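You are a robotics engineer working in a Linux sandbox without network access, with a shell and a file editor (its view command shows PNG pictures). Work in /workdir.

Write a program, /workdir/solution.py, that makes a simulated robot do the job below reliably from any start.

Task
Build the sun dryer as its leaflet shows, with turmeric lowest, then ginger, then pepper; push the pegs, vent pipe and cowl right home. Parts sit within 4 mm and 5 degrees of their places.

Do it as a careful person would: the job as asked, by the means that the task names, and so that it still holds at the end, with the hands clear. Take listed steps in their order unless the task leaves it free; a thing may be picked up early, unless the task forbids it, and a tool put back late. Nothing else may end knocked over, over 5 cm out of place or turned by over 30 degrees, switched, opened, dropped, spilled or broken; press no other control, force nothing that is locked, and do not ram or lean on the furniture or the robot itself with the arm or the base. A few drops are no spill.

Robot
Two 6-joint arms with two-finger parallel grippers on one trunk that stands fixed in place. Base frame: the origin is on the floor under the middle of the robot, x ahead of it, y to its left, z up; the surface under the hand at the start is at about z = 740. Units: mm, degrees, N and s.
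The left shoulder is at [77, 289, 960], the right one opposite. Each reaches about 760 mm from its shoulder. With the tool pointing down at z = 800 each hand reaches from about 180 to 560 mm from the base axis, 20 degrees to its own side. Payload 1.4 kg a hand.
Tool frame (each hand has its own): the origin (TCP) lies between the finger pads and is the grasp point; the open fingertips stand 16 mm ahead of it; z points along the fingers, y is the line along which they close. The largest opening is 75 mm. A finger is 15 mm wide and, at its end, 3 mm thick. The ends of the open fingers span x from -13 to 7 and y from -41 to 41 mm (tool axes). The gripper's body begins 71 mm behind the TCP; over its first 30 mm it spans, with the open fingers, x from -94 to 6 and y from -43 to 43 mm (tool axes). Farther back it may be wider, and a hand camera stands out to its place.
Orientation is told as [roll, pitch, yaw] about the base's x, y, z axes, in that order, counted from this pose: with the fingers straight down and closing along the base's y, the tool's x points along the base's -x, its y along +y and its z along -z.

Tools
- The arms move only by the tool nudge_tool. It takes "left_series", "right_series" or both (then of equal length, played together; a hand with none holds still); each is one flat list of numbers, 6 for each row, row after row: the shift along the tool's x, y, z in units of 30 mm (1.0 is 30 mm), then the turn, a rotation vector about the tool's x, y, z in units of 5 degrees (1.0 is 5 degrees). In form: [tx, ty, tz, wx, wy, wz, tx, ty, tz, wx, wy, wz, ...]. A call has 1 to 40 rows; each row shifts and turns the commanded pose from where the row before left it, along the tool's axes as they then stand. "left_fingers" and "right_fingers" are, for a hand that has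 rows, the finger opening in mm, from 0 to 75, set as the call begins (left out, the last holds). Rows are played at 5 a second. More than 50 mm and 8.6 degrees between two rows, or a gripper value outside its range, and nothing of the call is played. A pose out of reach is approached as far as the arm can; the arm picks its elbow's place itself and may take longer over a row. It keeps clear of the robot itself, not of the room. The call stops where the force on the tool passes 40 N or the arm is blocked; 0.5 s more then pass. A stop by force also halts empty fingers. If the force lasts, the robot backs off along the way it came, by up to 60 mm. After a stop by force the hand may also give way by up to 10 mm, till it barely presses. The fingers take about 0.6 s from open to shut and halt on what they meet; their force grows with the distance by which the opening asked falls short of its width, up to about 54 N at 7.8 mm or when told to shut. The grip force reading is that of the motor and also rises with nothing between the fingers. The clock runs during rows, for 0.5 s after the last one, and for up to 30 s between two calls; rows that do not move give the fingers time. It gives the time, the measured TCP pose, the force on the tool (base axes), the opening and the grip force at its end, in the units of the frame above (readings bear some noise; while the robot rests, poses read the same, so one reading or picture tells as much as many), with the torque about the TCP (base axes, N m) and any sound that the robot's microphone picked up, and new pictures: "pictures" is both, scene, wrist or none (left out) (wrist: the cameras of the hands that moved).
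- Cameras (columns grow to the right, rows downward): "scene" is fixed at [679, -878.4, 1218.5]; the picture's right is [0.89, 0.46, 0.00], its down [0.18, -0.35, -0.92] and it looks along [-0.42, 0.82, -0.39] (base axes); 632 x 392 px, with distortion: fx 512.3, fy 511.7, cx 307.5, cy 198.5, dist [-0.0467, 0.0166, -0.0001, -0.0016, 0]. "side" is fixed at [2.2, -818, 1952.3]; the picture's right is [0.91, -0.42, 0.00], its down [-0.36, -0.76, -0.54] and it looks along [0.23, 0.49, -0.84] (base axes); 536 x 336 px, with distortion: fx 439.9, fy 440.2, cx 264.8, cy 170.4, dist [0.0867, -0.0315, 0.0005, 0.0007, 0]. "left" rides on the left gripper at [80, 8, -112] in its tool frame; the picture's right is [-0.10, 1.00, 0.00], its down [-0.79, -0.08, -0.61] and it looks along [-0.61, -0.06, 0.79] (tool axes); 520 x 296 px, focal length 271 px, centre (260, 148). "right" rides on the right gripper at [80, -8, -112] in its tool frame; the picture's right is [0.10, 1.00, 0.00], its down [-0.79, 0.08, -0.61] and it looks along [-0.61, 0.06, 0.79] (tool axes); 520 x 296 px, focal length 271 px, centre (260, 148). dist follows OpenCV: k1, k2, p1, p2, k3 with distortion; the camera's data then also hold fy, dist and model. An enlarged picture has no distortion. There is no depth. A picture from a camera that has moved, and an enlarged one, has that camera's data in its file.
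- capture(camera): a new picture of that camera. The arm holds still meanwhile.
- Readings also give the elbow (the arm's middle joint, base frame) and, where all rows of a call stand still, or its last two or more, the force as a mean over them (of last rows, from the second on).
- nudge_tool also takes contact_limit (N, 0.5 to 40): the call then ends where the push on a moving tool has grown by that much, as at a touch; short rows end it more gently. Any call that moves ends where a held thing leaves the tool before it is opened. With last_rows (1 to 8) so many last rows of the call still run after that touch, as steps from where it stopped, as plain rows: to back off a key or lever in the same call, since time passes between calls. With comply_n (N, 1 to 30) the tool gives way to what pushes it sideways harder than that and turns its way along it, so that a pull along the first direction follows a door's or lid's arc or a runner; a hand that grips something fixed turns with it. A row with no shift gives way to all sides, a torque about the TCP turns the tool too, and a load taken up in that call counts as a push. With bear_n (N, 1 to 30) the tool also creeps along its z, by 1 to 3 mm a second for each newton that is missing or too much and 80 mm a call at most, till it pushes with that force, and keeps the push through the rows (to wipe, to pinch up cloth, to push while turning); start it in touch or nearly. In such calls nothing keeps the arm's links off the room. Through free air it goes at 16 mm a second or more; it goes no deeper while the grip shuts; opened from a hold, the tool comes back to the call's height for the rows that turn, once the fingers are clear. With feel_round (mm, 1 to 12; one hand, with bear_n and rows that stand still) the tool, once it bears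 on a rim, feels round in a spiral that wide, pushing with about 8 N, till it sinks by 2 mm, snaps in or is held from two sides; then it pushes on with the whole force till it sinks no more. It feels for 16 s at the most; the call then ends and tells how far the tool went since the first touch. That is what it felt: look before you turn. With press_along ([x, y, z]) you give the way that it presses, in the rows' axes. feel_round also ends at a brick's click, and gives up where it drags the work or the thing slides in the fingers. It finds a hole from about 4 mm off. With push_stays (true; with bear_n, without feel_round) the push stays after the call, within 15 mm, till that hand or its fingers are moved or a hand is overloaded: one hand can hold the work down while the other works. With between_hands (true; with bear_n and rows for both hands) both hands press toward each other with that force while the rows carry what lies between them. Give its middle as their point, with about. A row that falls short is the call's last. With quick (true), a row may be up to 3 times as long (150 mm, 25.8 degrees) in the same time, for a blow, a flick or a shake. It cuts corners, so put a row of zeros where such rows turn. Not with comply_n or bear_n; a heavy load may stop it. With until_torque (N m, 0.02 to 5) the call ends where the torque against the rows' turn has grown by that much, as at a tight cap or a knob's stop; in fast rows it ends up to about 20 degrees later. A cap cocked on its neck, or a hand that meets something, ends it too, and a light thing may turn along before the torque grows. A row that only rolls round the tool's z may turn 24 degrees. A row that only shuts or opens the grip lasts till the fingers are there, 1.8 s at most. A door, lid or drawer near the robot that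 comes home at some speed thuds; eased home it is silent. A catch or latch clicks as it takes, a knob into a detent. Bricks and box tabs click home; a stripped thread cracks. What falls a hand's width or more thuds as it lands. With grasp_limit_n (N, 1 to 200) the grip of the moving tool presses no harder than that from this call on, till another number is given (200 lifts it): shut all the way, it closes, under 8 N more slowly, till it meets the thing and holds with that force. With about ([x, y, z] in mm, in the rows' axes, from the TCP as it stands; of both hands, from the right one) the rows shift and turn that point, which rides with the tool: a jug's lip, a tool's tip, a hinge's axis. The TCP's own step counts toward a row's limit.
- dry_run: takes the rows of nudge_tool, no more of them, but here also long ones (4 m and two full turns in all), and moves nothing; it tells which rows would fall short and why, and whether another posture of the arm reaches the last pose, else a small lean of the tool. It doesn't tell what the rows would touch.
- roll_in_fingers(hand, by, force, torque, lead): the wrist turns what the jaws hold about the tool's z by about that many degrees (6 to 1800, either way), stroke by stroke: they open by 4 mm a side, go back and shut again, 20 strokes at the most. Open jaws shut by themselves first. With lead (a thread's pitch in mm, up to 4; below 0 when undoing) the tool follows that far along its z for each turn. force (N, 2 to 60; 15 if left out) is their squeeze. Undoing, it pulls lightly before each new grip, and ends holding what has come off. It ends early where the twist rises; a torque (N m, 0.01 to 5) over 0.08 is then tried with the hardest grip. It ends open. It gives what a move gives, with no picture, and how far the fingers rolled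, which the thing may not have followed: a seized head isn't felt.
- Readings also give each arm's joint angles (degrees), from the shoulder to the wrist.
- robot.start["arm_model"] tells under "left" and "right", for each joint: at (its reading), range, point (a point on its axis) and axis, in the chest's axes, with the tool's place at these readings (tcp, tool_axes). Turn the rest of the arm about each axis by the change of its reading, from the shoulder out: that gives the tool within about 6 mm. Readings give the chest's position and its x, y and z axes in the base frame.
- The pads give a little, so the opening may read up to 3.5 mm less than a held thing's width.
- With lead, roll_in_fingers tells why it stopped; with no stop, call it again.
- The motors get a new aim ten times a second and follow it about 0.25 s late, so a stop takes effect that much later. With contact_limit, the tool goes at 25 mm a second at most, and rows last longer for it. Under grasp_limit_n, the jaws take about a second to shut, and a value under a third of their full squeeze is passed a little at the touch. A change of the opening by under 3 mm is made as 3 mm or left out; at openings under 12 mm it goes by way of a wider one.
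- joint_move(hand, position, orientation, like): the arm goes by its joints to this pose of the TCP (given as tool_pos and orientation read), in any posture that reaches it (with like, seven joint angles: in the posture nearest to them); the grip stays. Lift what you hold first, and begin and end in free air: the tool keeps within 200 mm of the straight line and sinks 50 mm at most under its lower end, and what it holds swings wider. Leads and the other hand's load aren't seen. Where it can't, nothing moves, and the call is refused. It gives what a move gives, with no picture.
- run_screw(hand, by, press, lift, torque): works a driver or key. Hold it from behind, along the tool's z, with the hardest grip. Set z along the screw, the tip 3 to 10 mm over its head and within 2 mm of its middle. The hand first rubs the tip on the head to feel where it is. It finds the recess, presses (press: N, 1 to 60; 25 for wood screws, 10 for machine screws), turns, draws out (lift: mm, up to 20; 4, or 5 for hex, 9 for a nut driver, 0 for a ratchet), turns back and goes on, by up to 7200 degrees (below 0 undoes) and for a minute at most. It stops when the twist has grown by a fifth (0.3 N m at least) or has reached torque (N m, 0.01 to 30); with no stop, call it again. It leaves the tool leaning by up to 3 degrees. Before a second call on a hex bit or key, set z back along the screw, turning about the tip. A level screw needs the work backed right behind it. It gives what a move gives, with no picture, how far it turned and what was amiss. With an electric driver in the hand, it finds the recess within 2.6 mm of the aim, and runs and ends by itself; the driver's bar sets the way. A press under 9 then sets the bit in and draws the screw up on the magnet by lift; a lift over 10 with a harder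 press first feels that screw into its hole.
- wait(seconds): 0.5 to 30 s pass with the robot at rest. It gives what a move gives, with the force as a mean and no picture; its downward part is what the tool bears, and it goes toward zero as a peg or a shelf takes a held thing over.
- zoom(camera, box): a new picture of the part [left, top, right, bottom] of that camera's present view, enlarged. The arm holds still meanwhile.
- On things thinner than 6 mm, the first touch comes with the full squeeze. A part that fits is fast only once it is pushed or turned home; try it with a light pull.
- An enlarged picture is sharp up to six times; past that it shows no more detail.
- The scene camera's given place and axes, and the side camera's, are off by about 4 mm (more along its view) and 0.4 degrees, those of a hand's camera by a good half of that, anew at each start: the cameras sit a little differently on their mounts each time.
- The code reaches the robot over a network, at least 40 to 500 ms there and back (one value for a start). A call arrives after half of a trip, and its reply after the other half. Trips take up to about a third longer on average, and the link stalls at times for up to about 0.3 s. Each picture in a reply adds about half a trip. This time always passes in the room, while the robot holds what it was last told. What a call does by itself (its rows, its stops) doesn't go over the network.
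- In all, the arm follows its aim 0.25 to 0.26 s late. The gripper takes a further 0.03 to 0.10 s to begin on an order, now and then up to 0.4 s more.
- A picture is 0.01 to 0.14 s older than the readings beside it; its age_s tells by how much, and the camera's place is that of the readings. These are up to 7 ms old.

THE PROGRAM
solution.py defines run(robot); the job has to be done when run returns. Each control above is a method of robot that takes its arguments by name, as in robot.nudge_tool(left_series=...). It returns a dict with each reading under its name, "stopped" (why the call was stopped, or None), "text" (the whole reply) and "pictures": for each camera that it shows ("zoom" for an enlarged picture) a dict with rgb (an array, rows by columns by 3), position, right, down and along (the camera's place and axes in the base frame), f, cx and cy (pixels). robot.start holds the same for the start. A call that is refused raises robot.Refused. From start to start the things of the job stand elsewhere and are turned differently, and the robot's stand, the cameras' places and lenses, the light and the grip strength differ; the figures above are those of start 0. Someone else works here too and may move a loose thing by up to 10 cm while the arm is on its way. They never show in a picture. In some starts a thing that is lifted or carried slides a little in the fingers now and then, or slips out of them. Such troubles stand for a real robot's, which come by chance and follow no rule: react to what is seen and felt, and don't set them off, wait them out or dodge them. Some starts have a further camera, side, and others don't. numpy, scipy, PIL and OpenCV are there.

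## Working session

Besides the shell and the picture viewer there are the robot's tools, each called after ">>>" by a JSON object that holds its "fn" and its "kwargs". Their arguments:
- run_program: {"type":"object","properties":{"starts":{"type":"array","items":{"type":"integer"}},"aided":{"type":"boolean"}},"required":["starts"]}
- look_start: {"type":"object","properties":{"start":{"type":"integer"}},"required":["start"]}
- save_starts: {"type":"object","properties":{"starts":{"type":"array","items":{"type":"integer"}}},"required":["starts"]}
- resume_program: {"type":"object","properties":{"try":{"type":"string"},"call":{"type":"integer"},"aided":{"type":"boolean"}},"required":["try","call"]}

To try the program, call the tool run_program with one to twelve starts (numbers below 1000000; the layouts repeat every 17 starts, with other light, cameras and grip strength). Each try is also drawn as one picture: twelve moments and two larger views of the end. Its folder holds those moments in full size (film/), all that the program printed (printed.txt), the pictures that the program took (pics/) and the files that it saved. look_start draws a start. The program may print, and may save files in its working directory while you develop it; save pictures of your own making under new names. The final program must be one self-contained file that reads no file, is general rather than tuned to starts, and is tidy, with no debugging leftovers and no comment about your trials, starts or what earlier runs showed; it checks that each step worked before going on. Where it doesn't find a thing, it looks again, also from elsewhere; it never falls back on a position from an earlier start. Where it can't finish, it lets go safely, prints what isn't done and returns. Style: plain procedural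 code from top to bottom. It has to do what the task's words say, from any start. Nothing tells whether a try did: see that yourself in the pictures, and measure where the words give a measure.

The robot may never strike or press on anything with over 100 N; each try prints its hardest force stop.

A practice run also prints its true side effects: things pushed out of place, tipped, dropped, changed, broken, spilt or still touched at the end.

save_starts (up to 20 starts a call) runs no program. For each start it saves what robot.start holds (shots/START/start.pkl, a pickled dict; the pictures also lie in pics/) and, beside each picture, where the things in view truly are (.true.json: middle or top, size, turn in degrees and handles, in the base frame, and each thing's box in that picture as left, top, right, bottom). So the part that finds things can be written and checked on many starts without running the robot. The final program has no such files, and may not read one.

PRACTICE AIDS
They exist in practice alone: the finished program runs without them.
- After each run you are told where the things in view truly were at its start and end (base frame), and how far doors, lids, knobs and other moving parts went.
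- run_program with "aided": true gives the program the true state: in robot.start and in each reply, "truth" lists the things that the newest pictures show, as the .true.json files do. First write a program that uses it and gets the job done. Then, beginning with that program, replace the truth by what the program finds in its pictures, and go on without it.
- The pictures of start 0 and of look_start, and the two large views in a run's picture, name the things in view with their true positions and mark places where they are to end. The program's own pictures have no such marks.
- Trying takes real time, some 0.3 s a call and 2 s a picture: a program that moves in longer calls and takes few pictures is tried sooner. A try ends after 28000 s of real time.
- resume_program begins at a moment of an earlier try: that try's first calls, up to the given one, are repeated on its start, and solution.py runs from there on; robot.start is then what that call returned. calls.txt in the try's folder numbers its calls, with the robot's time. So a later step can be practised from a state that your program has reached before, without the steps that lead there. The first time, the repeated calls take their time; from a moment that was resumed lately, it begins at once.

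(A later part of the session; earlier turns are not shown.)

```bash
cd /workdir && ls && wc -l src/* && cat build.py && cat src/10_frames.py src/20_models.py
```

```text
build.py
dev
lay.py
mont.py
pics
runs
shots
solution.py
src
start0
   164 src/10_frames.py
   165 src/20_models.py
   169 src/30_filter.py
   242 src/40_vision.py
    80 src/45_looking.py
   188 src/50_finding.py
   241 src/60_plan.py
   198 src/65_sites.py
   128 src/70_motion.py
   320 src/80_skills.py
   196 src/90_job.py
  2091 total
import glob,sys
def source(dev=True):
    s='\n\n'.join(open(f).read().rstrip('\n')+'\n' for f in sorted(glob.glob('/workdir/src/*.py')))
    if not dev: return ''.join(l for l in s.splitlines(True) if not l.rstrip().endswith('# DEV'))
    return s+'\n\n'+open('/workdir/dev/hooks.py').read()
if __name__=='__main__':
    s=source();open('/workdir/dev/prog.py','w').write(s)
    if len(sys.argv)>1:
        open('/workdir/solution.py','w').write(source(False) if sys.argv[1]=='final' else s+'\n\n'+open(sys.argv[1]).read())
"""Builds the sun dryer: sides, back panel, three trays, front pane, roof, pegs, vent pipe and cowl.

Every part has a solid model whose edges are fitted to the pictures. One Kalman filter holds the poses of the
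parts together with the errors of the arms and cameras, so each look also calibrates the robot. For each step the
program searches for a grasp that is reachable and clear both where the part lies and where it goes, carries it
there, looks again, puts it in by feel and checks the result.

Units are mm and degrees. Poses are 4 x 4 matrices; small errors are twists (shift in mm, turn in radians).
"""
import itertools

import cv2
import numpy as np
from scipy.sparse.csgraph import dijkstra
from scipy.spatial import ConvexHull
from scipy.spatial.transform import Rotation

cv2.setNumThreads(1)

HANDS = ('left', 'right')
OTHER = {'left': 'right', 'right': 'left'}
SIDE = {'left': 1.0, 'right': -1.0}
TABLE = 740.0
RNG = np.random.default_rng(0)
W = {}  # all that is known about the robot and the bench


# ---------------------------------------------------------------- frames

def shift(x=0.0, y=0.0, z=0.0):
    T = np.zeros(np.broadcast(x, y, z).shape + (4, 4)) + np.eye(4)
    T[..., 0, 3], T[..., 1, 3], T[..., 2, 3] = x, y, z
    return T


def turn(axis, degrees):
    i, j = {'x': (1, 2), 'y': (2, 0), 'z': (0, 1)}[axis]
    a = np.radians(degrees)
    T = np.zeros(np.shape(a) + (4, 4)) + np.eye(4)
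    T[..., i, i] = T[..., j, j] = np.cos(a)
    T[..., j, i] = np.sin(a)
    T[..., i, j] = -np.sin(a)
    return T


def inv(T):
    out = np.zeros(T.shape) + np.eye(4)
    out[..., :3, :3] = np.swapaxes(T[..., :3, :3], -1, -2)
    out[..., :3, 3:] = -out[..., :3, :3] @ T[..., :3, 3:]
    return out


def apply(T, points):
    """Points (N, 3) carried by one pose or by a stack of poses."""
    return np.atleast_2d(points) @ np.swapaxes(T[..., :3, :3], -1, -2) + T[..., None, :3, 3]


def from_twist(x):
    x = np.asarray(x, float)
    T = shift(x[..., 0], x[..., 1], x[..., 2])
    T[..., :3, :3] = Rotation.from_rotvec(x[..., 3:]).as_matrix()
    return T


def to_twist(T):
    return np.concatenate([T[..., :3, 3], Rotation.from_matrix(T[..., :3, :3]).as_rotvec()], -1)


def adjoint(T):
    A = np.zeros((6, 6))
    A[:3, :3] = A[3:, 3:] = T[:3, :3]
    A[:3, 3:] = np.cross(T[:3, 3], T[:3, :3].T).T
    return A


def spread(mm, degrees):
    """Covariance of a twist from its standard deviations."""
    return np.diag(np.r_[np.broadcast_to(mm, 3), np.radians(np.broadcast_to(degrees, 3))] ** 2)


def apart(A, B):
    """Distance and angle between two poses."""
    x = to_twist(inv(A) @ B)
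    return np.linalg.norm(x[..., :3], axis=-1), np.degrees(np.linalg.norm(x[..., 3:], axis=-1))


def heading(T):
    return np.degrees(np.arctan2(T[..., 1, 0], T[..., 0, 0]))


def between(A, B, count):
    """Poses on the straight way from A (left out) to B."""
    return A @ from_twist(np.linspace(0, 1, count + 1)[1:, None] * to_twist(inv(A) @ B))


DOWN = turn('y', 180)  # the tool with its fingers straight down


# ---------------------------------------------------------------- arms

JOINT_MIN = np.array([-100.0, -70.0, 24.0, -88.0, 8.0, -118.0])
JOINT_MAX = np.array([125.0, 110.0, 170.0, 88.0, 172.0, 118.0])
UPPER_ARM, FOREARM, ELBOW_RISE, WRIST = 264.0, 245.0, 60.0, 74.0
TOOL_REACH, TOOL_OFFSET, SHOULDER = 166.3, 44.0, 20.0
LINK_MASSES = ((1, 1.5, (0, 0, 140)), (2, 1.0, (120, 0, 55)), (3, 0.45, (60, 0, 30)))
HAND_MASSES = ((4, 0.4, (-44, 0, -150)), (5, 0.7, (-40, 0, -85)))


def nominal_mount(hand):
    return shift(60, 300 * SIDE[hand], 960)


def link_frames(hand, q, mount):
    """Frames of the turret, upper arm, forearm, two wrist links and the tool."""
    s = SIDE[hand]
    turret = mount @ turn('z', -s * q[..., 0])
    upper = turret @ shift(SHOULDER) @ turn('y', q[..., 1])
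    fore = upper @ shift(z=UPPER_ARM) @ turn('y', q[..., 2] - 90)
    pitch = fore @ shift(FOREARM, 0, ELBOW_RISE) @ turn('y', q[..., 3])
    swing = pitch @ shift(WRIST) @ turn('z', s * (q[..., 4] - 90))
    tool = swing @ turn('x', -s * q[..., 5]) @ shift(TOOL_REACH, 0, -TOOL_OFFSET) @ turn('y', 90)
    return turret, upper, fore, pitch, swing, tool


def solve_joints(hand, T, mount):
    """Joint angles for tool poses; nan where a pose is out of reach."""
    s = SIDE[hand]
    T = inv(mount) @ T
    wrist = T[..., :3, 3] - TOOL_OFFSET * T[..., :3, 0] - TOOL_REACH * T[..., :3, 2]
    azimuth = np.degrees(np.arctan2(wrist[..., 1], wrist[..., 0]))
    R = turn('z', -azimuth) @ T
    swing = np.degrees(np.arcsin(np.clip(R[..., 1, 2], -1, 1)))
    pitch = np.degrees(np.arctan2(-R[..., 2, 2], R[..., 0, 2]))
    rest = turn('z', -swing) @ turn('y', -pitch) @ R
    roll = np.degrees(np.arctan2(rest[..., 2, 1], rest[..., 1, 1]))
    out = np.hypot(wrist[..., 0], wrist[..., 1]) - SHOULDER - WRIST * np.cos(np.radians(pitch))
    up = wrist[..., 2] + WRIST * np.sin(np.radians(pitch))
    fore = np.hypot(FOREARM, ELBOW_RISE)
    cosine = (out ** 2 + up ** 2 - UPPER_ARM ** 2 - fore ** 2) / (2 * UPPER_ARM * fore)
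    bend = np.where(np.abs(cosine) <= 1, np.arccos(np.clip(cosine, -1, 1)), np.nan)
    lean = np.degrees(np.arctan2(out, up) - np.arctan2(fore * np.sin(bend), UPPER_ARM + fore * np.cos(bend)))
    elbow = np.degrees(bend + np.arctan2(ELBOW_RISE, FOREARM))
    return np.stack([-s * azimuth, lean, elbow, (pitch - lean - elbow + 270) % 360 - 180, 90 + s * swing, -s * roll], -1)


def joint_axes(hand, frames):
    """A point on each joint's axis, and the axis."""
    s = SIDE[hand]
    turret, upper, fore, pitch, swing, tool = frames
    points = np.array([T[:3, 3] for T in (turret, upper, fore, pitch, swing, swing)])
    return points, np.array([-s * turret[:3, 2], upper[:3, 1], fore[:3, 1], pitch[:3, 1], s * swing[:3, 2], -s * tool[:3, 2]])


def gravity_torques(hand, q, load):
    """Torque of the weights about each joint (N m); load is the held mass and its place in the tool."""
    frames = link_frames(hand, q, np.eye(4))
    points, axes = joint_axes(hand, frames)
    masses = [(k, kg, apply(frames[k], at)[0]) for k, kg, at in LINK_MASSES]
    masses += [(k, kg, apply(frames[5], at)[0]) for k, kg, at in HAND_MASSES + ((5, *load),)]
    torques = np.zeros(6)
    for k, kg, at in masses:
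        arm = at - points
        torques[:k + 1] += ((arm[:, 0] * axes[:, 1] - arm[:, 1] * axes[:, 0]) * kg * 9.81e-3)[:k + 1]
    return torques
# ---------------------------------------------------------------- solid models

COLOURS = {'table': (175, 175, 165), 'slate': (75, 74, 80), 'pine': (215, 172, 115), 'teak': (170, 105, 60),
           'black': (42, 42, 44), 'peg': (95, 48, 42), 'metal': (175, 175, 175), 'hole': (35, 28, 24),
           'spice': (105, 100, 90), 'robot': (50, 48, 46), 'paper': (205, 195, 180)}
MATERIALS = list(COLOURS)
MIRRORING = [MATERIALS.index('metal'), MATERIALS.index('table')]  # edges between these are faint and go either way
LOG_COLOURS = np.log(np.array(list(COLOURS.values()), float) + 20)


def box(x0, x1, y0, y1, z0, z1):
    return np.array([(x, y, z) for x in (x0, x1) for y in (y0, y1) for z in (z0, z1)], float)


def prism(outline, low, high, axis):
    return np.array([np.insert(np.array(p, float), axis, w) for w in (low, high) for p in outline])


def lathe(*profile):
    angles = np.arange(32) * np.pi / 16
    return np.array([(r * np.cos(a), r * np.sin(a), z) for r, z in profile for a in angles])


def mirrored(solids, axis):
    flip = np.where(np.arange(3) == axis, -1.0, 1.0)
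    return solids + [(material, corners * flip) for material, corners in solids]


def make_model(solids, boxes=(), kg=0.0, turns=1):
    """solids are convex (material, corners); boxes (limits, then the radius of upright edges) serve collision checks.

    turns is the model's symmetry about z: 1, 2, or 0 for a round thing."""
    planes, owner, edges, corners = [], [], [], []
    for index, (_, points) in enumerate(solids):
        hull = ConvexHull(points)
        face = (np.abs(hull.equations[:, None] - hull.equations).max(2) < 1e-5).argmax(1)
        for triangle, own, neighbours in zip(hull.simplices + len(corners), face, face[hull.neighbors]):
            edges += [np.delete(triangle, k) for k in range(3) if own < neighbours[k]]
        planes += list(hull.equations[np.unique(face)])
        owner += [index] * len(np.unique(face))
        corners += list(points)
    corners = np.array(corners)
    middle = (corners.min(0) + corners.max(0)) / 2
    boxes = np.array([(*limits, 0)[:7] for limits in boxes], float)
    return dict(solids=solids, planes=np.array(planes), owner=np.array(owner), edges=np.array(edges), corners=corners,
                first=np.searchsorted(owner, np.arange(len(solids))), middle=middle, kg=kg, turns=turns,
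                materials=np.array([MATERIALS.index(material) for material, _ in solids]),
                radius=np.linalg.norm(corners - middle, axis=1).max(), boxes=boxes)


def base_model():
    end = ('pine', prism([(70.6, 20), (79, 20), (79, 40), (73, 40), (70.6, 36)], 72, 88.5, 0))
    slot = [('pine', prism([(88.5, 20), (98, 20), (98, 40), (90.9, 40), (88.5, 36)], -79, 79, 1)),
            ('pine', prism([(62, 20), (71.5, 20), (71.5, 36), (69.1, 40), (62, 40)], -48, 48, 1))] + mirrored([end], 1)
    return make_model([('slate', box(-119.5, 119.5, -84.5, 84.5, 0, 19.6))] + mirrored(slot, 0),
                      [(-120, 120, -85, 85, 0, 20), (62, 98, -79, 79, 20, 40), (-98, -62, -79, 79, 20, 40)], 2.0, 2)


def side_model():
    """The board lies about x = 0, with its runners toward +x."""
    solids = [('teak', box(-8, 1, -70, 70, 0, 125)), ('teak', box(1, 8, -54.2, 54.2, 0, 125)),
              ('teak', np.vstack([box(-8, 8, -18, 18, 125, 155.5), box(-5, 5, -15, 15, 159, 160)])),
              ('hole', box(-8.05, 8.05, -4, 4, 140, 148))] + mirrored([('teak', box(1, 8, 61.8, 70, 0, 125))], 1)
    for z in RUNNERS:
        solids.append(('pine', prism([(-52, z - 5), (52, z - 5), (52, z - 3), (46, z), (-46, z), (-52, z - 3)], 8, 18, 0)))
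    return make_model(solids, [(-8, 8, -70, 70, 0, 125), (-8, 8, -18, 18, 125, 160)]
                      + [(8, 18, -52, 52, z - 5, z) for z in RUNNERS], 0.21)


def panel_model(glazed):
    edge = [(75, 0), (78, 4), (78, 120), (75, 124)]
    if glazed:
        solids = mirrored([('pine', prism(edge + [(66, 124), (66, 0)], -3, 3, 1))], 0)
        solids += [('pine', box(-66, 66, -3, 3, 0, 12)), ('pine', box(-66, 66, -3, 3, 112, 124))]
    else:
        solids = [('black', prism(edge + [(-x, z) for x, z in edge], -3, 3, 1))]
    return make_model(solids, [(-78, 78, -3, 3, 0, 124)], 0.08, 2)


def tray_model():
    end = ('pine', prism([(62.5, -49), (67.5, -49), (70.5, -42), (70.5, 42), (67.5, 49), (62.5, 49)], 0, 18, 2))
    solids = mirrored([end], 0) + mirrored([('pine', box(-62.5, 62.5, 42.4, 49, 0, 18))], 1)
    boxes = [(-70.5, 70.5, -49, 49, 0, 6), (-70.5, 70.5, -49, -42.4, 0, 18), (-70.5, 70.5, 42.4, 49, 0, 18),
             (-70.5, -62.5, -49, 49, 0, 18), (62.5, 70.5, -49, 49, 0, 18)]
    return make_model(solids + [('spice', box(-62.5, 62.5, -42.4, 42.4, 0, 3))], boxes, 0.06, 2)


def roof_model():
    end = [('teak', box(88.8, 115, -62, 62, 0, 12)), ('teak', box(62, 71.2, -62, 62, 0, 12))]
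    end += mirrored([('teak', box(71.2, 88.8, 18.8, 62, 0, 12))], 1)
    solids = mirrored(end, 0) + mirrored([('teak', box(-115, 115, 62, 80, 0, 12))], 1)
    solids += [('teak', box(-22, 22, -62, 62, 0, 12)), ('metal', lathe((19, 12), (19, 28))),
               ('hole', lathe((14, 27), (14, 28.05)))]
    return make_model(solids, [(-115, 115, -80, 80, 0, 12), (-19, 19, -19, 19, 12, 28, 19)], 0.28, 2)


def peg_model():
    """The axis is x, with the tip toward +x and the underside of the head at x = 0."""
    shaft = np.vstack([box(-0.2, 22.1, -3.35, 3.35, -3.35, 3.35), box(29.1, 29.2, -1.8, 1.8, -1.8, 1.8)])
    return make_model([('peg', box(-17.8, -0.2, -6.8, 6.8, -6.8, 6.8)), ('peg', shaft)],
                      [(-18, 0, -7, 7, -7, 7), (0, 29, -3.5, 3.5, -3.5, 3.5)], 0.005)


def pipe_model():
    """The axis is z, with the narrow end at z = 0."""
    solids = [('black', lathe((14.6, 13.9), (14.6, 53.2), (13.9, 54))), ('black', lathe((10.4, 0), (12, 3.6), (12, 13.9))),
              ('hole', lathe((8.9, -0.05), (8.9, 1))), ('hole', lathe((11.5, 53), (11.5, 54.05)))]
    return make_model(solids, [(-14.6, 14.6, -14.6, 14.6, 0, 54, 14.6)], 0.02, 0)


def cowl_model():
    solids = [('metal', lathe((24, 13), (24, 21), (1.6, 29.1))), ('metal', lathe((18.4, 0), (18.4, 10.2))),
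              ('hole', lathe((15, 10), (15, 13)))]
    return make_model(solids, [(-24, 24, -24, 24, 13, 23, 24), (-18.5, 18.5, -18.5, 18.5, 0, 29, 18.5)], 0.03, 0)


def holder_model():
    solids = [('pine', box(-110, 110, -70, 70, 0, 12))]
    for x, gap in ((-85, 9), (-25, 9), (35, 4), (85, 4)):
        solids += [('pine', box(x + gap, x + gap + 8, -60, 60, 12, 32)), ('pine', box(x - gap - 8, x - gap, -60, 60, 12, 32))]
    return make_model(solids, [(-110, 110, -70, 70, 0, 32)])


def leaflet_model():
    """x runs up the sheet and z out of its face. Of the print, only the dryer's view from above is drawn."""
    solids = [('paper', box(4, 301, -210, 210, -3, 0)), ('teak', box(16, 85, -169, -73, 0, 0.05))]
    solids += [('paper', box(24, 76, y - 16, y, 0, 0.1)) for y in (-96, -130)]
    return make_model(solids, [(0, 304, -212, 212, -120, 0)])


def hand_model(gap):
    g = gap / 2
    blade = np.array([(x, g + y, z) for z, front, thick in ((16, -5, 3), (-37, -45, 20), (-59, -45, 27))
                      for x in (front, 7) for y in (0, thick)], float)
    heel = prism([(-45, -37), (-93, -54), (-93, -59), (-45, -59)], g, g + 27, 1)
    return make_model(mirrored([('robot', blade), ('robot', heel)], 1) + [('robot', box(-96, 8, -50 - g / 2, 50 + g / 2, -90, -59))])


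RUNNERS = (30, 62, 94)
MODELS = {'base': base_model(), 'side': side_model(), 'back': panel_model(False), 'pane': panel_model(True),
          'tray': tray_model(), 'roof': roof_model(), 'peg': peg_model(), 'pipe': pipe_model(), 'cowl': cowl_model(),
          'holder': holder_model(), 'leaflet': leaflet_model()}
TRAYS = ('turmeric', 'ginger', 'pepper')
KIND = {'base': 'base', 'holder': 'holder', 'leaflet': 'leaflet', 'side 1': 'side', 'side 2': 'side', 'back': 'back',
        'pane': 'pane', 'turmeric': 'tray', 'ginger': 'tray', 'pepper': 'tray', 'roof': 'roof', 'peg 1': 'peg',
        'peg 2': 'peg', 'pipe': 'pipe', 'cowl': 'cowl', 'rack': 'rack'}
IN_HOLDER = {'side 1': shift(-85, 0, 12), 'side 2': shift(-25, 0, 12) @ turn('z', 180),
             'back': shift(35, 0, 12) @ turn('z', 90), 'pane': shift(85, 0, 12) @ turn('z', 90)}
MODELS['rack'] = make_model(MODELS['holder']['solids'] + [
    (material, apply(T, corners)) for name, T in IN_HOLDER.items() for material, corners in MODELS[KIND[name]]['solids']])
# How each thing can rest on the bench, the usual way first.
REST_POSES = {kind: [np.eye(4)] for kind in MODELS}
REST_POSES.update(peg=[shift(-5.5, 0, 7)], leaflet=[turn('y', -62)],
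                  pipe=[shift(27, 0, 14.6) @ turn('y', -90), np.eye(4), shift(z=54) @ turn('y', 180)],
                  side=[np.eye(4), shift(80, 0, 8) @ turn('y', -90), shift(-80, 0, 18) @ turn('y', 90)])


def model_of(name):
    return MODELS[KIND[name]]


def lookalikes(name, T):
    """A pose on the bench and, for small things whose ends are hard to tell apart from afar, the same turned end for end."""
    middle = apply(T, model_of(name)['middle'])[0]
    return [T] + [shift(*middle) @ turn('z', 180) @ shift(*-middle) @ T] * (KIND[name] in ('pipe', 'peg'))
```

```bash
cd /workdir && cat src/60_plan.py src/65_sites.py
```

```text
# ---------------------------------------------------------------- clearance

SLAB = (-90, 157, -425, 425, 783, 850)  # the shelf that the arms stand on
SLAB_MODEL = make_model([('robot', box(*SLAB))], [SLAB])
ROOM = [SLAB + (0,), (-200, 1000, -1500, 1500, 0, TABLE, 0), (850, 1000, -1500, 1500, 0, 2000, 0)]
ARM_BALLS = ((0, [(0, 0, -70, 50), (10, 0, -10, 55)]),
             (1, [(0, 0, z, 38) for z in (60, 110, 160, 210)] + [(0, 0, 264, 52)]),
             (2, [(x, 0, 60, 38) for x in (30, 75, 120, 165, 205)] + [(245, 0, 60, 46)]),
             (3, [(35, 0, 40, 40), (74, 0, 40, 44)]),
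             (5, [(-44, 0, -170, 38), (-44, 0, -135, 34), (-44, 0, -105, 36), (-76, 0, -100, 20), (86, 0, -122, 27)]
              + [(x, 0, -123, 15) for x in (-5, 13, 31, 49, 67)]))
PARK = np.array([-35.0, -10, 85, 70, 90, 0])
TRAVEL_ROOM = 16.0
JOINT_WEIGHTS = np.array([1, 1, 1, 0.6, 0.5, 0.35])


def arm_balls(hand, q):
    """Centres and radii of the balls that stand for an arm, down to its gripper's body."""
    frames = link_frames(hand, q, pose('mount ' + hand))
    centres = [apply(frames[link], np.array(balls)[:, :3]) for link, balls in ARM_BALLS]
    return np.concatenate(centres, -2), np.array([ball[3] for _, balls in ARM_BALLS for ball in balls], float)


def gripper_balls(gap):
    """Balls (x, y, z, radius) that stand for the fingers and their guide, in the tool's frame."""
    balls = [(-60, 13, -52, 13), (-83, 13, -60, 12)]
    for z in (14.5, 10, 4, -3, -11, -20, -31, -47):
        front, radius = np.interp(z, (-37, 16), (-45, -5)), np.interp(z, (-59, -37, 16), (27, 20, 3)) / 2
        balls += [(x, radius, z, radius) for x in np.linspace(front + radius, 7 - radius, 3)]
    balls = np.array(balls) + (0, gap / 2, 0, 0)
    guide = [(x, y, -76, 19) for x in (-80, -56, -32, -8) for y in (12, 34 + gap / 4)]
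    balls = np.vstack([balls, guide])
    return np.vstack([balls, balls * (1, -1, 1, 1)])


def load_balls(name, T):
    """Small balls over the outline of a thing that has the pose T."""
    points = []
    for limits in model_of(name)['boxes']:
        low, high, inset = limits[0:6:2] + 3, limits[1:6:2] - 3, 0.2 * limits[6] * np.array([1, 1, 0])
        points += itertools.product(*[np.linspace(a, b, int(np.ceil(max(b - a - 5, 0) / 26)) + 1)
                                      for a, b in zip(low + inset, high - inset)])
    return np.column_stack([apply(T, points), np.full(len(points), 3.0)])


def thing_boxes(name, T):
    return [(T, limits, 0.0) for limits in model_of(name)['boxes']]


def obstacles(hand, leave_out=(), other_arm=True):
    """What a hand must keep clear of, as (frame, limits, padding)."""
    found = [(np.eye(4), np.array(limits, float), 0.0) for limits in ROOM + W['unseen']]
    for name in W['things']:
        if name not in leave_out:
            found += thing_boxes(name, pose(name))
    other = OTHER[hand]
    q = true_joints(other) if other_arm else PARK
    centres, radii = arm_balls(other, q)
    found += [(shift(*centre), np.zeros(7), radius + 15) for centre, radius in zip(centres, radii)]
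    tool = link_frames(other, q, pose('mount ' + other))[5]
    return found + [(tool, np.array([-90, 5, -55, 55, -90, 10, 0.0]), 15.0)]


def gaps_to(centres, radii, boxes):
    """For each set of balls (N, K, 3), the least distance to the boxes, up to 40 mm."""
    least = np.full(len(centres), 40.0)
    if not len(centres):
        return least
    centres = centres.astype(np.float32)
    low, high = centres.min(0) - radii[:, None] - 40, centres.max(0) + radii[:, None] + 40
    for T, limits, padding in boxes:
        half = (limits[1:6:2] - limits[0:6:2]) / 2
        middle, extent = apply(T, limits[0:6:2] + half)[0], np.abs(T[:3, :3]) @ half + padding
        near = ((low < middle + extent) & (high > middle - extent)).all(1)
        if near.any():
            beyond = np.abs((centres[:, near] - middle.astype(np.float32)) @ T[:3, :3].astype(np.float32))
            beyond = np.maximum(beyond - (half - limits[6] * np.array([1, 1, 0])).astype(np.float32), 0)
            across = np.maximum(np.hypot(beyond[..., 0], beyond[..., 1]) - limits[6], 0)
            least = np.minimum(least, (np.hypot(across, beyond[..., 2]) - radii[near]).min(1) - padding)
    return least


def joints_for(hand, T):
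    return solve_joints(hand, T, pose('mount ' + hand))


def tool_at(hand, q):
    return link_frames(hand, q, pose('mount ' + hand))[5]


def joint_room(hand, q):
    """Degrees to the nearest joint limit; negative out of reach."""
    both = np.stack([q, q - W['x'][W['arms'][hand]][:6]])
    return np.nan_to_num(np.minimum(both - JOINT_MIN, JOINT_MAX - both).min(-1).min(0), nan=-99)


def clearance(hand, q, balls, boxes, least_room=0):
    """Least distance (mm) of an arm, with the given balls on its tool, from the boxes and from itself; -99 out of reach."""
    result = np.full(len(q), -99.0)
    reached = np.flatnonzero(joint_room(hand, q) > least_room)
    for part in np.array_split(reached, len(reached) // 400 + 1):
        arm, radii = arm_balls(hand, q[part])
        centres = np.concatenate([arm, apply(tool_at(hand, q[part]), balls[:, :3])], 1)
        radii = np.r_[radii + 3, balls[:, 3]]
        outer = np.r_[19, np.arange(25, len(radii), 5)]
        own = np.linalg.norm(centres[:, outer, None] - arm[:, None, :12], axis=-1) - radii[outer, None] - radii[:12]
        result[part] = np.minimum(gaps_to(centres[:, 2:], radii[2:], boxes), own.min((1, 2), initial=40))
    return result


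# ---------------------------------------------------------------- paths

def leg_is_free(hand, a, b, ends, balls, boxes, upright, narrow):
    """Whether the straight way in joint space is clear; within narrow (mm) of the path's ends, their own room will do."""
    q = np.linspace(a, b, int(np.linalg.norm((b - a) * JOINT_WEIGHTS) / 1.2) + 3)
    tool = tool_at(hand, q)
    if upright is not None and (tool[:, 2, :3] @ upright).min() < np.cos(np.radians(9)):
        return False
    need = np.min([room - 0.7 + 0.12 * np.maximum(np.linalg.norm(tool[:, :3, 3] - at, axis=1) - narrow, 0) for at, room in ends], 0)
    most = min(TRAVEL_ROOM, 4 + 0.06 * np.linalg.norm(ends[0][0] - ends[1][0]))
    return (clearance(hand, q, balls, boxes, -20) > np.minimum(need, most)).all()


def sample_stops(hand, start, goal, upright, count, wide):
    """Joint angles for possible stops on the way: above and behind both ends, and scattered between them."""
    ends = tool_at(hand, np.array([start, goal]))
    raised = (shift(z=np.array([15, 30, 50, 75, 100, 130, 160.0]))[:, None] @ ends).reshape(-1, 4, 4)
    backed = (ends @ shift(z=-np.array([20, 40, 70.0]))[:, None]).reshape(-1, 4, 4)
    T = tool_at(hand, start + (goal - start) * np.clip(RNG.uniform(-0.4, 1.4, (count, 1)), 0, 1))
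    size = wide * RNG.uniform(0.2, 1, (count, 1))
    if upright is None:
        lean = RNG.normal(0, 0.3, (count, 3)) * size
    else:
        lean = np.cross(T[:, :3, :3] @ upright, (0, 0, 1))
    T[:, :3, :3] = (turn('z', RNG.normal(0, 25, count) * size[:, 0])[:, :3, :3] @ Rotation.from_rotvec(lean).as_matrix()
                    @ T[:, :3, :3])
    T[:, :3, 3] += np.column_stack([RNG.normal(0, 70, (count, 2)), RNG.uniform(-20, 220, count)]) * size
    return joints_for(hand, np.concatenate([raised, backed, T]))


def way_out(hand, q, room, balls, boxes):
    """Joint angles of the stops on a short, straight way from a tight spot into the open, if there is one."""
    T, distances = tool_at(hand, q), np.arange(6, 170, 6.0)
    directions = np.vstack([(0, 0, 1), -T[:3, 2], turn('z', np.arange(0, 360, 45.0))[:, :3, :3] @ (0.9, 0, 0.43)])
    stops = joints_for(hand, shift(*(distances[:, None, None] * directions).T) @ T)
    rooms = clearance(hand, stops.reshape(-1, 6), balls, boxes).reshape(len(directions), -1)
    works = (np.minimum.accumulate(rooms, 1) > room - 1) & (rooms > TRAVEL_ROOM + 6)
    costs = np.where(works, np.outer([1, 1.2] + [2] * 8, distances), np.inf)
    direction, count = np.unravel_index(costs.argmin(), costs.shape)
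    return [q, *stops[direction, count::-6][::-1]] if works.any() else [q]


def search_way(hand, start, goal, balls, boxes, upright):
    """Joint angles of the stops of a clear way through sampled poses, or None."""
    rooms = clearance(hand, np.array([start, goal]), balls, boxes, -20)
    ends = list(zip(tool_at(hand, np.array([start, goal]))[:, :3, 3], rooms))
    if leg_is_free(hand, start, goal, ends, balls, boxes, upright, 0):
        return [start, goal]
    for count, wide, narrow in ((120, 1.0, 0), (300, 1.0, 40), (400, 1.6, 90)):
        stops = sample_stops(hand, start, goal, upright, count, wide)
        room = clearance(hand, stops, balls, boxes)
        keep = (room > TRAVEL_ROOM + 6) | ((np.arange(len(stops)) < 20) & (room > rooms.min() - 1))
        stops = np.vstack([start, goal, stops[keep & (joint_room(hand, stops) > 1)][:130]])
        lengths = np.linalg.norm((stops[:, None] - stops) * JOINT_WEIGHTS, axis=2) ** 2 / 25 + 8
        free, failures = set(), np.zeros(len(stops))
        for _ in range(120):
            total, before = dijkstra(lengths + 4 * (failures[:, None] + failures), indices=1, return_predecessors=True)
            if np.isinf(total[0]):
                break
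            route = [0]
            while route[-1] != 1:
                route.append(before[route[-1]])
            for a, b in zip(route, route[1:]):
                if (a, b) not in free and not leg_is_free(hand, stops[a], stops[b], ends, balls, boxes, upright, narrow):
                    lengths[a, b] = lengths[b, a] = np.inf
                    failures[[a, b]] += 1
                    break
                free.add((a, b))
                lengths[a, b] = lengths[b, a] = min(lengths[a, b], 8)
            else:
                return list(stops[route])
    return None


def find_path(hand, start, goal, balls, boxes, upright=None):
    """Joint angles of the stops of a clear way, or None. upright is a tool direction that has to stay up."""
    rooms = clearance(hand, np.array([start, goal]), balls, boxes, -20)
    if joint_room(hand, goal) < -1 or rooms[1] < -3:
        return None
    ends = list(zip(tool_at(hand, np.array([start, goal]))[:, :3, 3], rooms))
    if leg_is_free(hand, start, goal, ends, balls, boxes, upright, 80 * (np.linalg.norm(ends[0][0] - ends[1][0]) < 80)):
        return [start, goal]
    first, last = [way_out(hand, q, room, balls, boxes) if room < TRAVEL_ROOM + 3 else [q] for q, room in zip((start, goal), rooms)]
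    middle = search_way(hand, first[-1], last[-1], balls, boxes, upright)
    if middle is None:
        return None
    stops, path = first[1:] + middle[1:-1] + last[::-1], [start]
    while stops:
        skip = next((k for k in range(len(stops) - 1, 0, -1) if leg_is_free(hand, path[-1], stops[k], ends, balls, boxes, upright, 0)), 0)
        path, stops = path + [stops[skip]], stops[skip + 1:]
    return path


# ---------------------------------------------------------------- grasps

def grasp_table(points, across, tilts, width, play, bite=10):
    """Tool poses on a thing: the fingers close along its axis `across`, lean about it and reach `bite` past a point.

    Each point comes with a cost; play is the room beside each open finger."""
    poses, costs = [], []
    for (x, y, z, cost), tilt, flip in itertools.product(points, tilts, (0, 180)):
        poses.append(shift(x, y, z) @ turn('z', 90 * (across == 'x')) @ turn('y', tilt) @ turn('z', flip) @ DOWN
                     @ shift(z=bite - 16))
        costs.append(cost + abs(tilt) / 30)
    return dict(poses=np.array(poses), costs=np.array(costs), widths=np.full(len(poses), width),
                openings=np.full(len(poses), width + 2 * play))


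def join_grasps(*tables):
    return {key: np.concatenate([table[key] for table in tables]) for key in tables[0]}


SPINS = turn('z', np.arange(0, 360, 15.0))
PANEL_GRASPS = grasp_table([(x, 0, 124 - depth, abs(x) / 10 + cost) for x in (-54, -36, -18, 0, 18, 36, 54)
                            for depth, cost in ((26, 0), (16, 1.5), (8, 3), (4, 5), (0, 8))], 'y', range(-84, 85, 6), 6, 4)
GRASPS = {
    'side': join_grasps(
        grasp_table([(0, y, z, abs(y) / 8 + (z - 122) / 6) for y in (-8, 0, 8) for z in (122, 134, 146)]
                    + [(0, -40, 113, 8), (0, 40, 113, 8)], 'x', range(-90, 91, 5), 16, 7),
        grasp_table([(0, 0, 140, 8), (0, 0, 146, 10)], 'y', range(-65, 66, 5), 36, 7, 6)),
    'back': PANEL_GRASPS, 'pane': PANEL_GRASPS,
    'tray': grasp_table([(x, -45.7, z, abs(x) / 15 + (z - 12) / 2) for x in range(-48, 49, 12) for z in (12, 14)],
                        'y', range(-48, 49, 6), 6.6, 4, 4),
    'roof': grasp_table([(0, 0, z, z - 20) for z in (20, 22, 24)], 'y', range(0, 46, 5), 38, 7, 6),
    'peg': grasp_table([(x, 0, z, z + (-10 - x) / 3) for x in (-10, -13) for z in (0, 1.5, 3)],
                       'y', range(-60, 61, 5), 14, 6, 4.5),
    'pipe': grasp_table([(0, 0, z, abs(z - 40) / 4) for z in (34, 40, 45)], 'y', range(0, 91, 5), 29.2, 7, 7),
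    'cowl': grasp_table([(0, 0, 17, 0)], 'y', range(0, 66, 5), 48, 7, 8)}
GRASPS['roof'] = join_grasps(*[dict(GRASPS['roof'], poses=spin @ GRASPS['roof']['poses']) for spin in SPINS[:12]])
ALIKE = {'side': np.eye(4)[None], 'back': SPINS[::12], 'pane': SPINS[::12], 'tray': SPINS[::12], 'roof': SPINS[::12],
         'peg': turn('x', np.arange(0, 360, 90.0)), 'pipe': SPINS, 'cowl': SPINS}  # turns that leave a part as it was
# ---------------------------------------------------------------- where things are taken and set

SEATS = {'side': [shift(-80, 0, 20), turn('z', 180) @ shift(-80, 0, 20)], 'back': [shift(0, 58, 20)],
         'pane': [shift(0, -58, 20)], 'turmeric': [shift(z=50)], 'ginger': [shift(z=82)], 'pepper': [shift(z=114)],
         'roof': [shift(z=145)], 'peg': [shift(-88, 0, 164), turn('z', 180) @ shift(-88, 0, 164)],
         'pipe': [shift(z=159)], 'cowl': [shift(z=203.2)]}
SIDES, PANELS, PEGS = ('side 1', 'side 2'), ('back', 'pane'), ('peg 1', 'peg 2')
PUSH_FITS = PEGS + ('pipe', 'cowl')
STEPS = SIDES + ('back',) + TRAYS + ('pane', 'roof') + PUSH_FITS
# A part's way in, as offsets from its seat: where it is looked at, just before the mouth, just inside it, and on.
INTO_SLOT = [(0, 0, 30), (0, 0, 24), (0, 0, 11)]
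INTO_GROOVES = [(0, 0, 135), (0, 0, 129), (0, 0, 115), (0, 0, 80), (0, 0, 40)]
WAYS_IN = {'side': INTO_SLOT, 'back': INTO_GROOVES, 'pane': INTO_GROOVES,
           'tray': [(0, -132, 3), (0, -124, 3), (0, -106, 3), (0, -92, 3), (0, -45, 3), (0, 0, 3)],
           'roof': [(0, 0, 45), (0, 0, 39), (0, 0, 24)], 'peg': [(-36, 0, 16), (-33, 0, 0.5), (-21, 0, 0.5)],
           'pipe': [(0, 0, 24), (0, 0, 18), (0, 0, 5)], 'cowl': [(0, 0, 20), (0, 0, 14), (0, 0, 3)]}
WAYS_OUT = {'tray': [(0, 0, 18), (0, -35, 18), (0, -70, 18)]}  # the empty hand's
RISE = [(0, 0, 18), (0, 0, 42)]


def bench_site(T):
    """A place on the bench, with the offsets that a hand passes with and without the thing."""
    return dict(frame=None, seat=T, pose=T, loaded=np.array([(0, 0, 44.0), (0, 0, 16)]), empty=np.array(RISE, float), cost=0)


def holder_site(seat):
    return dict(bench_site(pose('holder') @ seat), frame='holder', seat=seat, loaded=np.array(INTO_SLOT, float))


def seat_site(name, home, short=0):
    """A place in the dryer. A peg is let go some way short of its home, where the fingers are clear of the tenon."""
    T = pose('base') @ home @ shift(-short)
    return dict(frame='base', seat=home @ shift(-short), home=home, pose=T, cost=short / 4,
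                loaded=np.add(WAYS_IN[KIND[name]], (short, 0, 0)) @ T[:3, :3].T,
                empty=np.array(WAYS_OUT.get(KIND[name], RISE)) @ T[:3, :3].T)


def site_of(name):
    """The site where a thing stands now."""
    if name in W['seated'] and apart(relative(name, 'base')[0], W['seated'][name])[0] < 30:
        return dict(seat_site(name, W['seated'][name]), pose=pose(name))
    if W['nodes'][name]['parent'] == 'holder':
        return dict(holder_site(IN_HOLDER[name]), pose=pose(name))
    return bench_site(pose(name))


def is_taken(name, seat):
    return any(other != name and apart(seat, taken)[0] < 0.5 for other, taken in W['seated'].items())


def target_sites(name, front):
    """Where a part belongs. Of two like seats, the one farther from the robot is filled first."""
    seats = [front @ seat for seat in SEATS.get(name, SEATS.get(KIND[name])) if not is_taken(name, front @ seat)]
    seats.sort(key=lambda seat: -(pose('base') @ seat)[0, 3])
    if KIND[name] == 'peg':
        return [seat_site(name, seat, short) for seat in seats for short in (8, 14, 19)]
    return [seat_site(name, seat) for seat in seats[:1]]


def stopover_sites(name, count):
    """Free places where a part can be set down to be taken anew."""
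    if name in PANELS:
        grooves = [SEATS[panel][0] for panel in PANELS]
        return [holder_site(IN_HOLDER[name])] + [seat_site(name, seat) for seat in grooves if not is_taken(name, seat)]
    T = (shift(RNG.uniform(200, 580, count), RNG.uniform(-480, 480, count), TABLE) @ turn('z', RNG.uniform(0, 360, count))
         @ REST_POSES[KIND[name]][0])
    balls = load_balls(name, np.eye(4))
    centres = apply(T, balls[:, :3])
    on_bench = (centres[..., :2] @ W['bench'][:, :2].T + W['bench'][:, 2]).max((1, 2)) < -15
    boxes = [(np.eye(4), np.array(limits, float), 0.0) for limits in ROOM[:1] + W['unseen']]
    boxes += [b for other in W['things'] if other != name for b in thing_boxes(other, pose(other))]
    gaps = np.where(on_bench, gaps_to(centres, balls[:, 3], boxes), 0)
    return [dict(bench_site(place), cost=(40 - gap) / 2) for place, gap in zip(T, gaps) if gap > 14]


def reach_at(hand, name, site, poses):
    """Joint angles along a site's ways for each like pose of the thing and each grasp, and the room they leave."""
    offsets = np.vstack([np.zeros(3), site['empty'], site['loaded']])
    q = joints_for(hand, shift(*offsets.T)[:, None, None] @ (site['pose'] @ ALIKE[KIND[name]][:, None] @ poses))
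    return q, joint_room(hand, q).min(0)


def rate_grasps(hand, name, site, grasps, boxes, least=0.8):
    """Cost, by like pose and grasp, of handling a thing at a site; infinite where it can't be done."""
    q, room = reach_at(hand, name, site, grasps['poses'])
    gaps = np.where(room > least + 0.7, 40.0, -99.0)
    for k, (width, opening) in itertools.product(range(len(q)), set(zip(grasps['widths'], grasps['openings']))):
        empty, alive = k <= len(site['empty']), (gaps > least) & (grasps['widths'] == width)
        gaps[alive] = np.minimum(gaps[alive], clearance(hand, q[k][alive], gripper_balls(opening if empty else width),
                                                        boxes + (thing_boxes(name, site['pose']) if empty else [])))
    costs = 50 / (np.maximum(room, 0) + 2) + 12 / (np.maximum(gaps - least, 0) + 1) + site['cost']
    return np.where(gaps > least, costs, np.inf)


def usable_grasps(hand, name, site, grasps, boxes):
    """Those grasps that serve at a site, the best first, with its cost added and turned to the best like pose."""
    grasps = subset(grasps, reach_at(hand, name, site, grasps['poses'])[1].max(0) > 1.5)
    costs = rate_grasps(hand, name, site, grasps, boxes)
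    grasps = dict(grasps, costs=grasps['costs'] + costs.min(0), poses=ALIKE[KIND[name]][costs.argmin(0)] @ grasps['poses'])
    return subset(grasps, np.argsort(grasps['costs'])[:np.isfinite(grasps['costs']).sum()])


def transfers(hand, name, grasps, source, boxes, target):
    """Plans for taking a thing at the source with some of the grasps, which all serve at the target."""
    grasps = usable_grasps(hand, name, source, grasps, boxes)
    return [dict(subset(grasps, k), hand=hand, source=source, target=target) for k in range(min(4, len(grasps['costs'])))]


def best_reach(hand, name, grasps, places):
    """For each of many poses of a thing, the most joint room that one of the grasps leaves above it."""
    poses = (ALIKE[KIND[name]][:, None] @ grasps['poses'][:40]).reshape(-1, 4, 4)
    poses = RNG.permutation(poses[(places[0] @ poses)[:, 2, 2] < -0.3])[:40]
    return joint_room(hand, joints_for(hand, shift(z=25) @ places[:, None] @ poses)).max(1, initial=-99)


def relays(name, source, boxes, endings, later):
    """Plans for bringing a thing to a stopover from which, among the later boxes, an ending (hand, grasps, target) can be had."""
    starts = {hand: usable_grasps(hand, name, source, GRASPS[KIND[name]], boxes[hand]) for hand in HANDS}
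    stops = [stop for stop in stopover_sites(name, 4000)[:400] if apart(stop['pose'], source['pose'])[0] > 5]
    if not stops or not endings:
        return []
    places = np.array([stop['pose'] for stop in stops])
    reach = np.minimum(np.max([best_reach(hand, name, starts[hand], places) for hand in HANDS], 0),
                       np.max([best_reach(hand, name, grasps, places) for hand, grasps, _ in endings], 0))
    plans = []
    for k in np.argsort([stop['cost'] for stop in stops] - np.minimum(reach, 20))[:60]:
        firsts = [plan for hand in HANDS for plan in transfers(
            hand, name, usable_grasps(hand, name, stops[k], subset(starts[hand], slice(150)), boxes[hand]),
            source, boxes[hand], stops[k])]
        onward = [plan['costs'] for hand, grasps, target in (endings if firsts else [])
                  for plan in transfers(hand, name, subset(grasps, slice(150)), stops[k], later[hand], target)]
        plans += [dict(plan, costs=plan['costs'] + min(onward)) for plan in (firsts if onward else [])]
        if len(plans) > 24:
            break
    return plans


def endings_at(name, targets, boxes):
    endings = [(hand, usable_grasps(hand, name, target, GRASPS[KIND[name]], boxes[hand]), target)
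               for hand in HANDS for target in targets]
    return [ending for ending in endings if len(ending[1]['costs'])]


def direct_plans(name, source, endings, boxes):
    return [plan for hand, grasps, target in endings for plan in transfers(hand, name, grasps, source, boxes[hand], target)]


def cheapest(plans):
    """The best of some plans; after setbacks, chance has a growing share in the choice."""
    if not plans:
        raise Setback('no grasp was found that serves both where it lies and where it goes')
    return min(plans, key=lambda plan: plan['costs'] * RNG.uniform(1, 1 + 0.1 * W['setbacks']))


def boxes_for(name):
    return {hand: obstacles(hand, [name], False) for hand in HANDS}


def choose_plan(name, front):
    """The hand and grasp with which to take a part: straight to its seat if that can be done, else to a stopover."""
    source, boxes = site_of(name), boxes_for(name)
    endings = endings_at(name, target_sites(name, front), boxes)
    return cheapest(direct_plans(name, source, endings, boxes) or relays(name, source, boxes, endings, boxes))


def rehearse(front):
    """Goes through the steps in thought. Gives for each what will be in the way, the endings and the cost."""
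    kept, steps = {key: W[key].copy() for key in ('x', 'P', 'nodes', 'seated')}, {}
    for name in STEPS:
        boxes, targets = boxes_for(name), target_sites(name, front)
        endings = endings_at(name, targets, boxes)
        detour = (1000 if name == 'pane' else 60) + min([grasps['costs'][0] for _, grasps, _ in endings], default=5000)
        plan = min(direct_plans(name, site_of(name), endings, boxes), key=lambda plan: plan['costs'],
                   default=dict(costs=detour, target=targets[0]))
        steps[name] = dict(boxes=boxes, endings=endings, cost=plan['costs'])
        W['seated'][name] = plan['target']['home']
        put(name, 'base', W['seated'][name], np.eye(6))
    W.update(kept)
    return steps


def finger_depth(poses, x, y, z):
    """How far the deepest of some points on a plane lies inside a finger's outline, for each tool pose."""
    points = apply(inv(poses), np.array(list(itertools.product([x], np.linspace(*y, 7), np.linspace(*z, 7)))))
    across, along = points[..., 0], points[..., 2]
    return np.minimum(np.minimum(16 - along, 7 - across), 0.8 * (across + 5) + 0.6 * (16 - along)).max(1)


def pinch_poses(count):
    """Tool poses in a peg's seat with one finger behind its head and the other on the tenon, beside its tip; and their costs."""
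    lean, tilt, yaw, y, z = RNG.uniform((-75, -14, -20, -10, -4), (75, 14, 20, 10, 10), (count, 5)).T
    poses = (shift(-1, y, z) @ turn('z', yaw) @ turn('y', tilt) @ turn('x', lean) @ turn('z', RNG.choice((-90, 90), count))
             @ DOWN @ shift(z=-16))
    above_roof = apply(poses, box(-5, 7, -24, 24, 16, 16))[..., 2].min(1) + 7
    margins = np.min([finger_depth(poses, -18, (-7, 7), (-7, 7)) - 2, finger_depth(poses, 16, (-18, 18), (-7, 11.5)) - 2, above_roof]
                     + [-finger_depth(poses, x, (-3.5, 3.5), (-3.5, 3.5)) for x in (16, 26)], 0)
    keep = margins > 1.5
    return poses[keep], (np.hypot(tilt, yaw) / 6 + np.abs(lean) / 60 + 10 / np.clip(margins, 1, 3))[keep]
```

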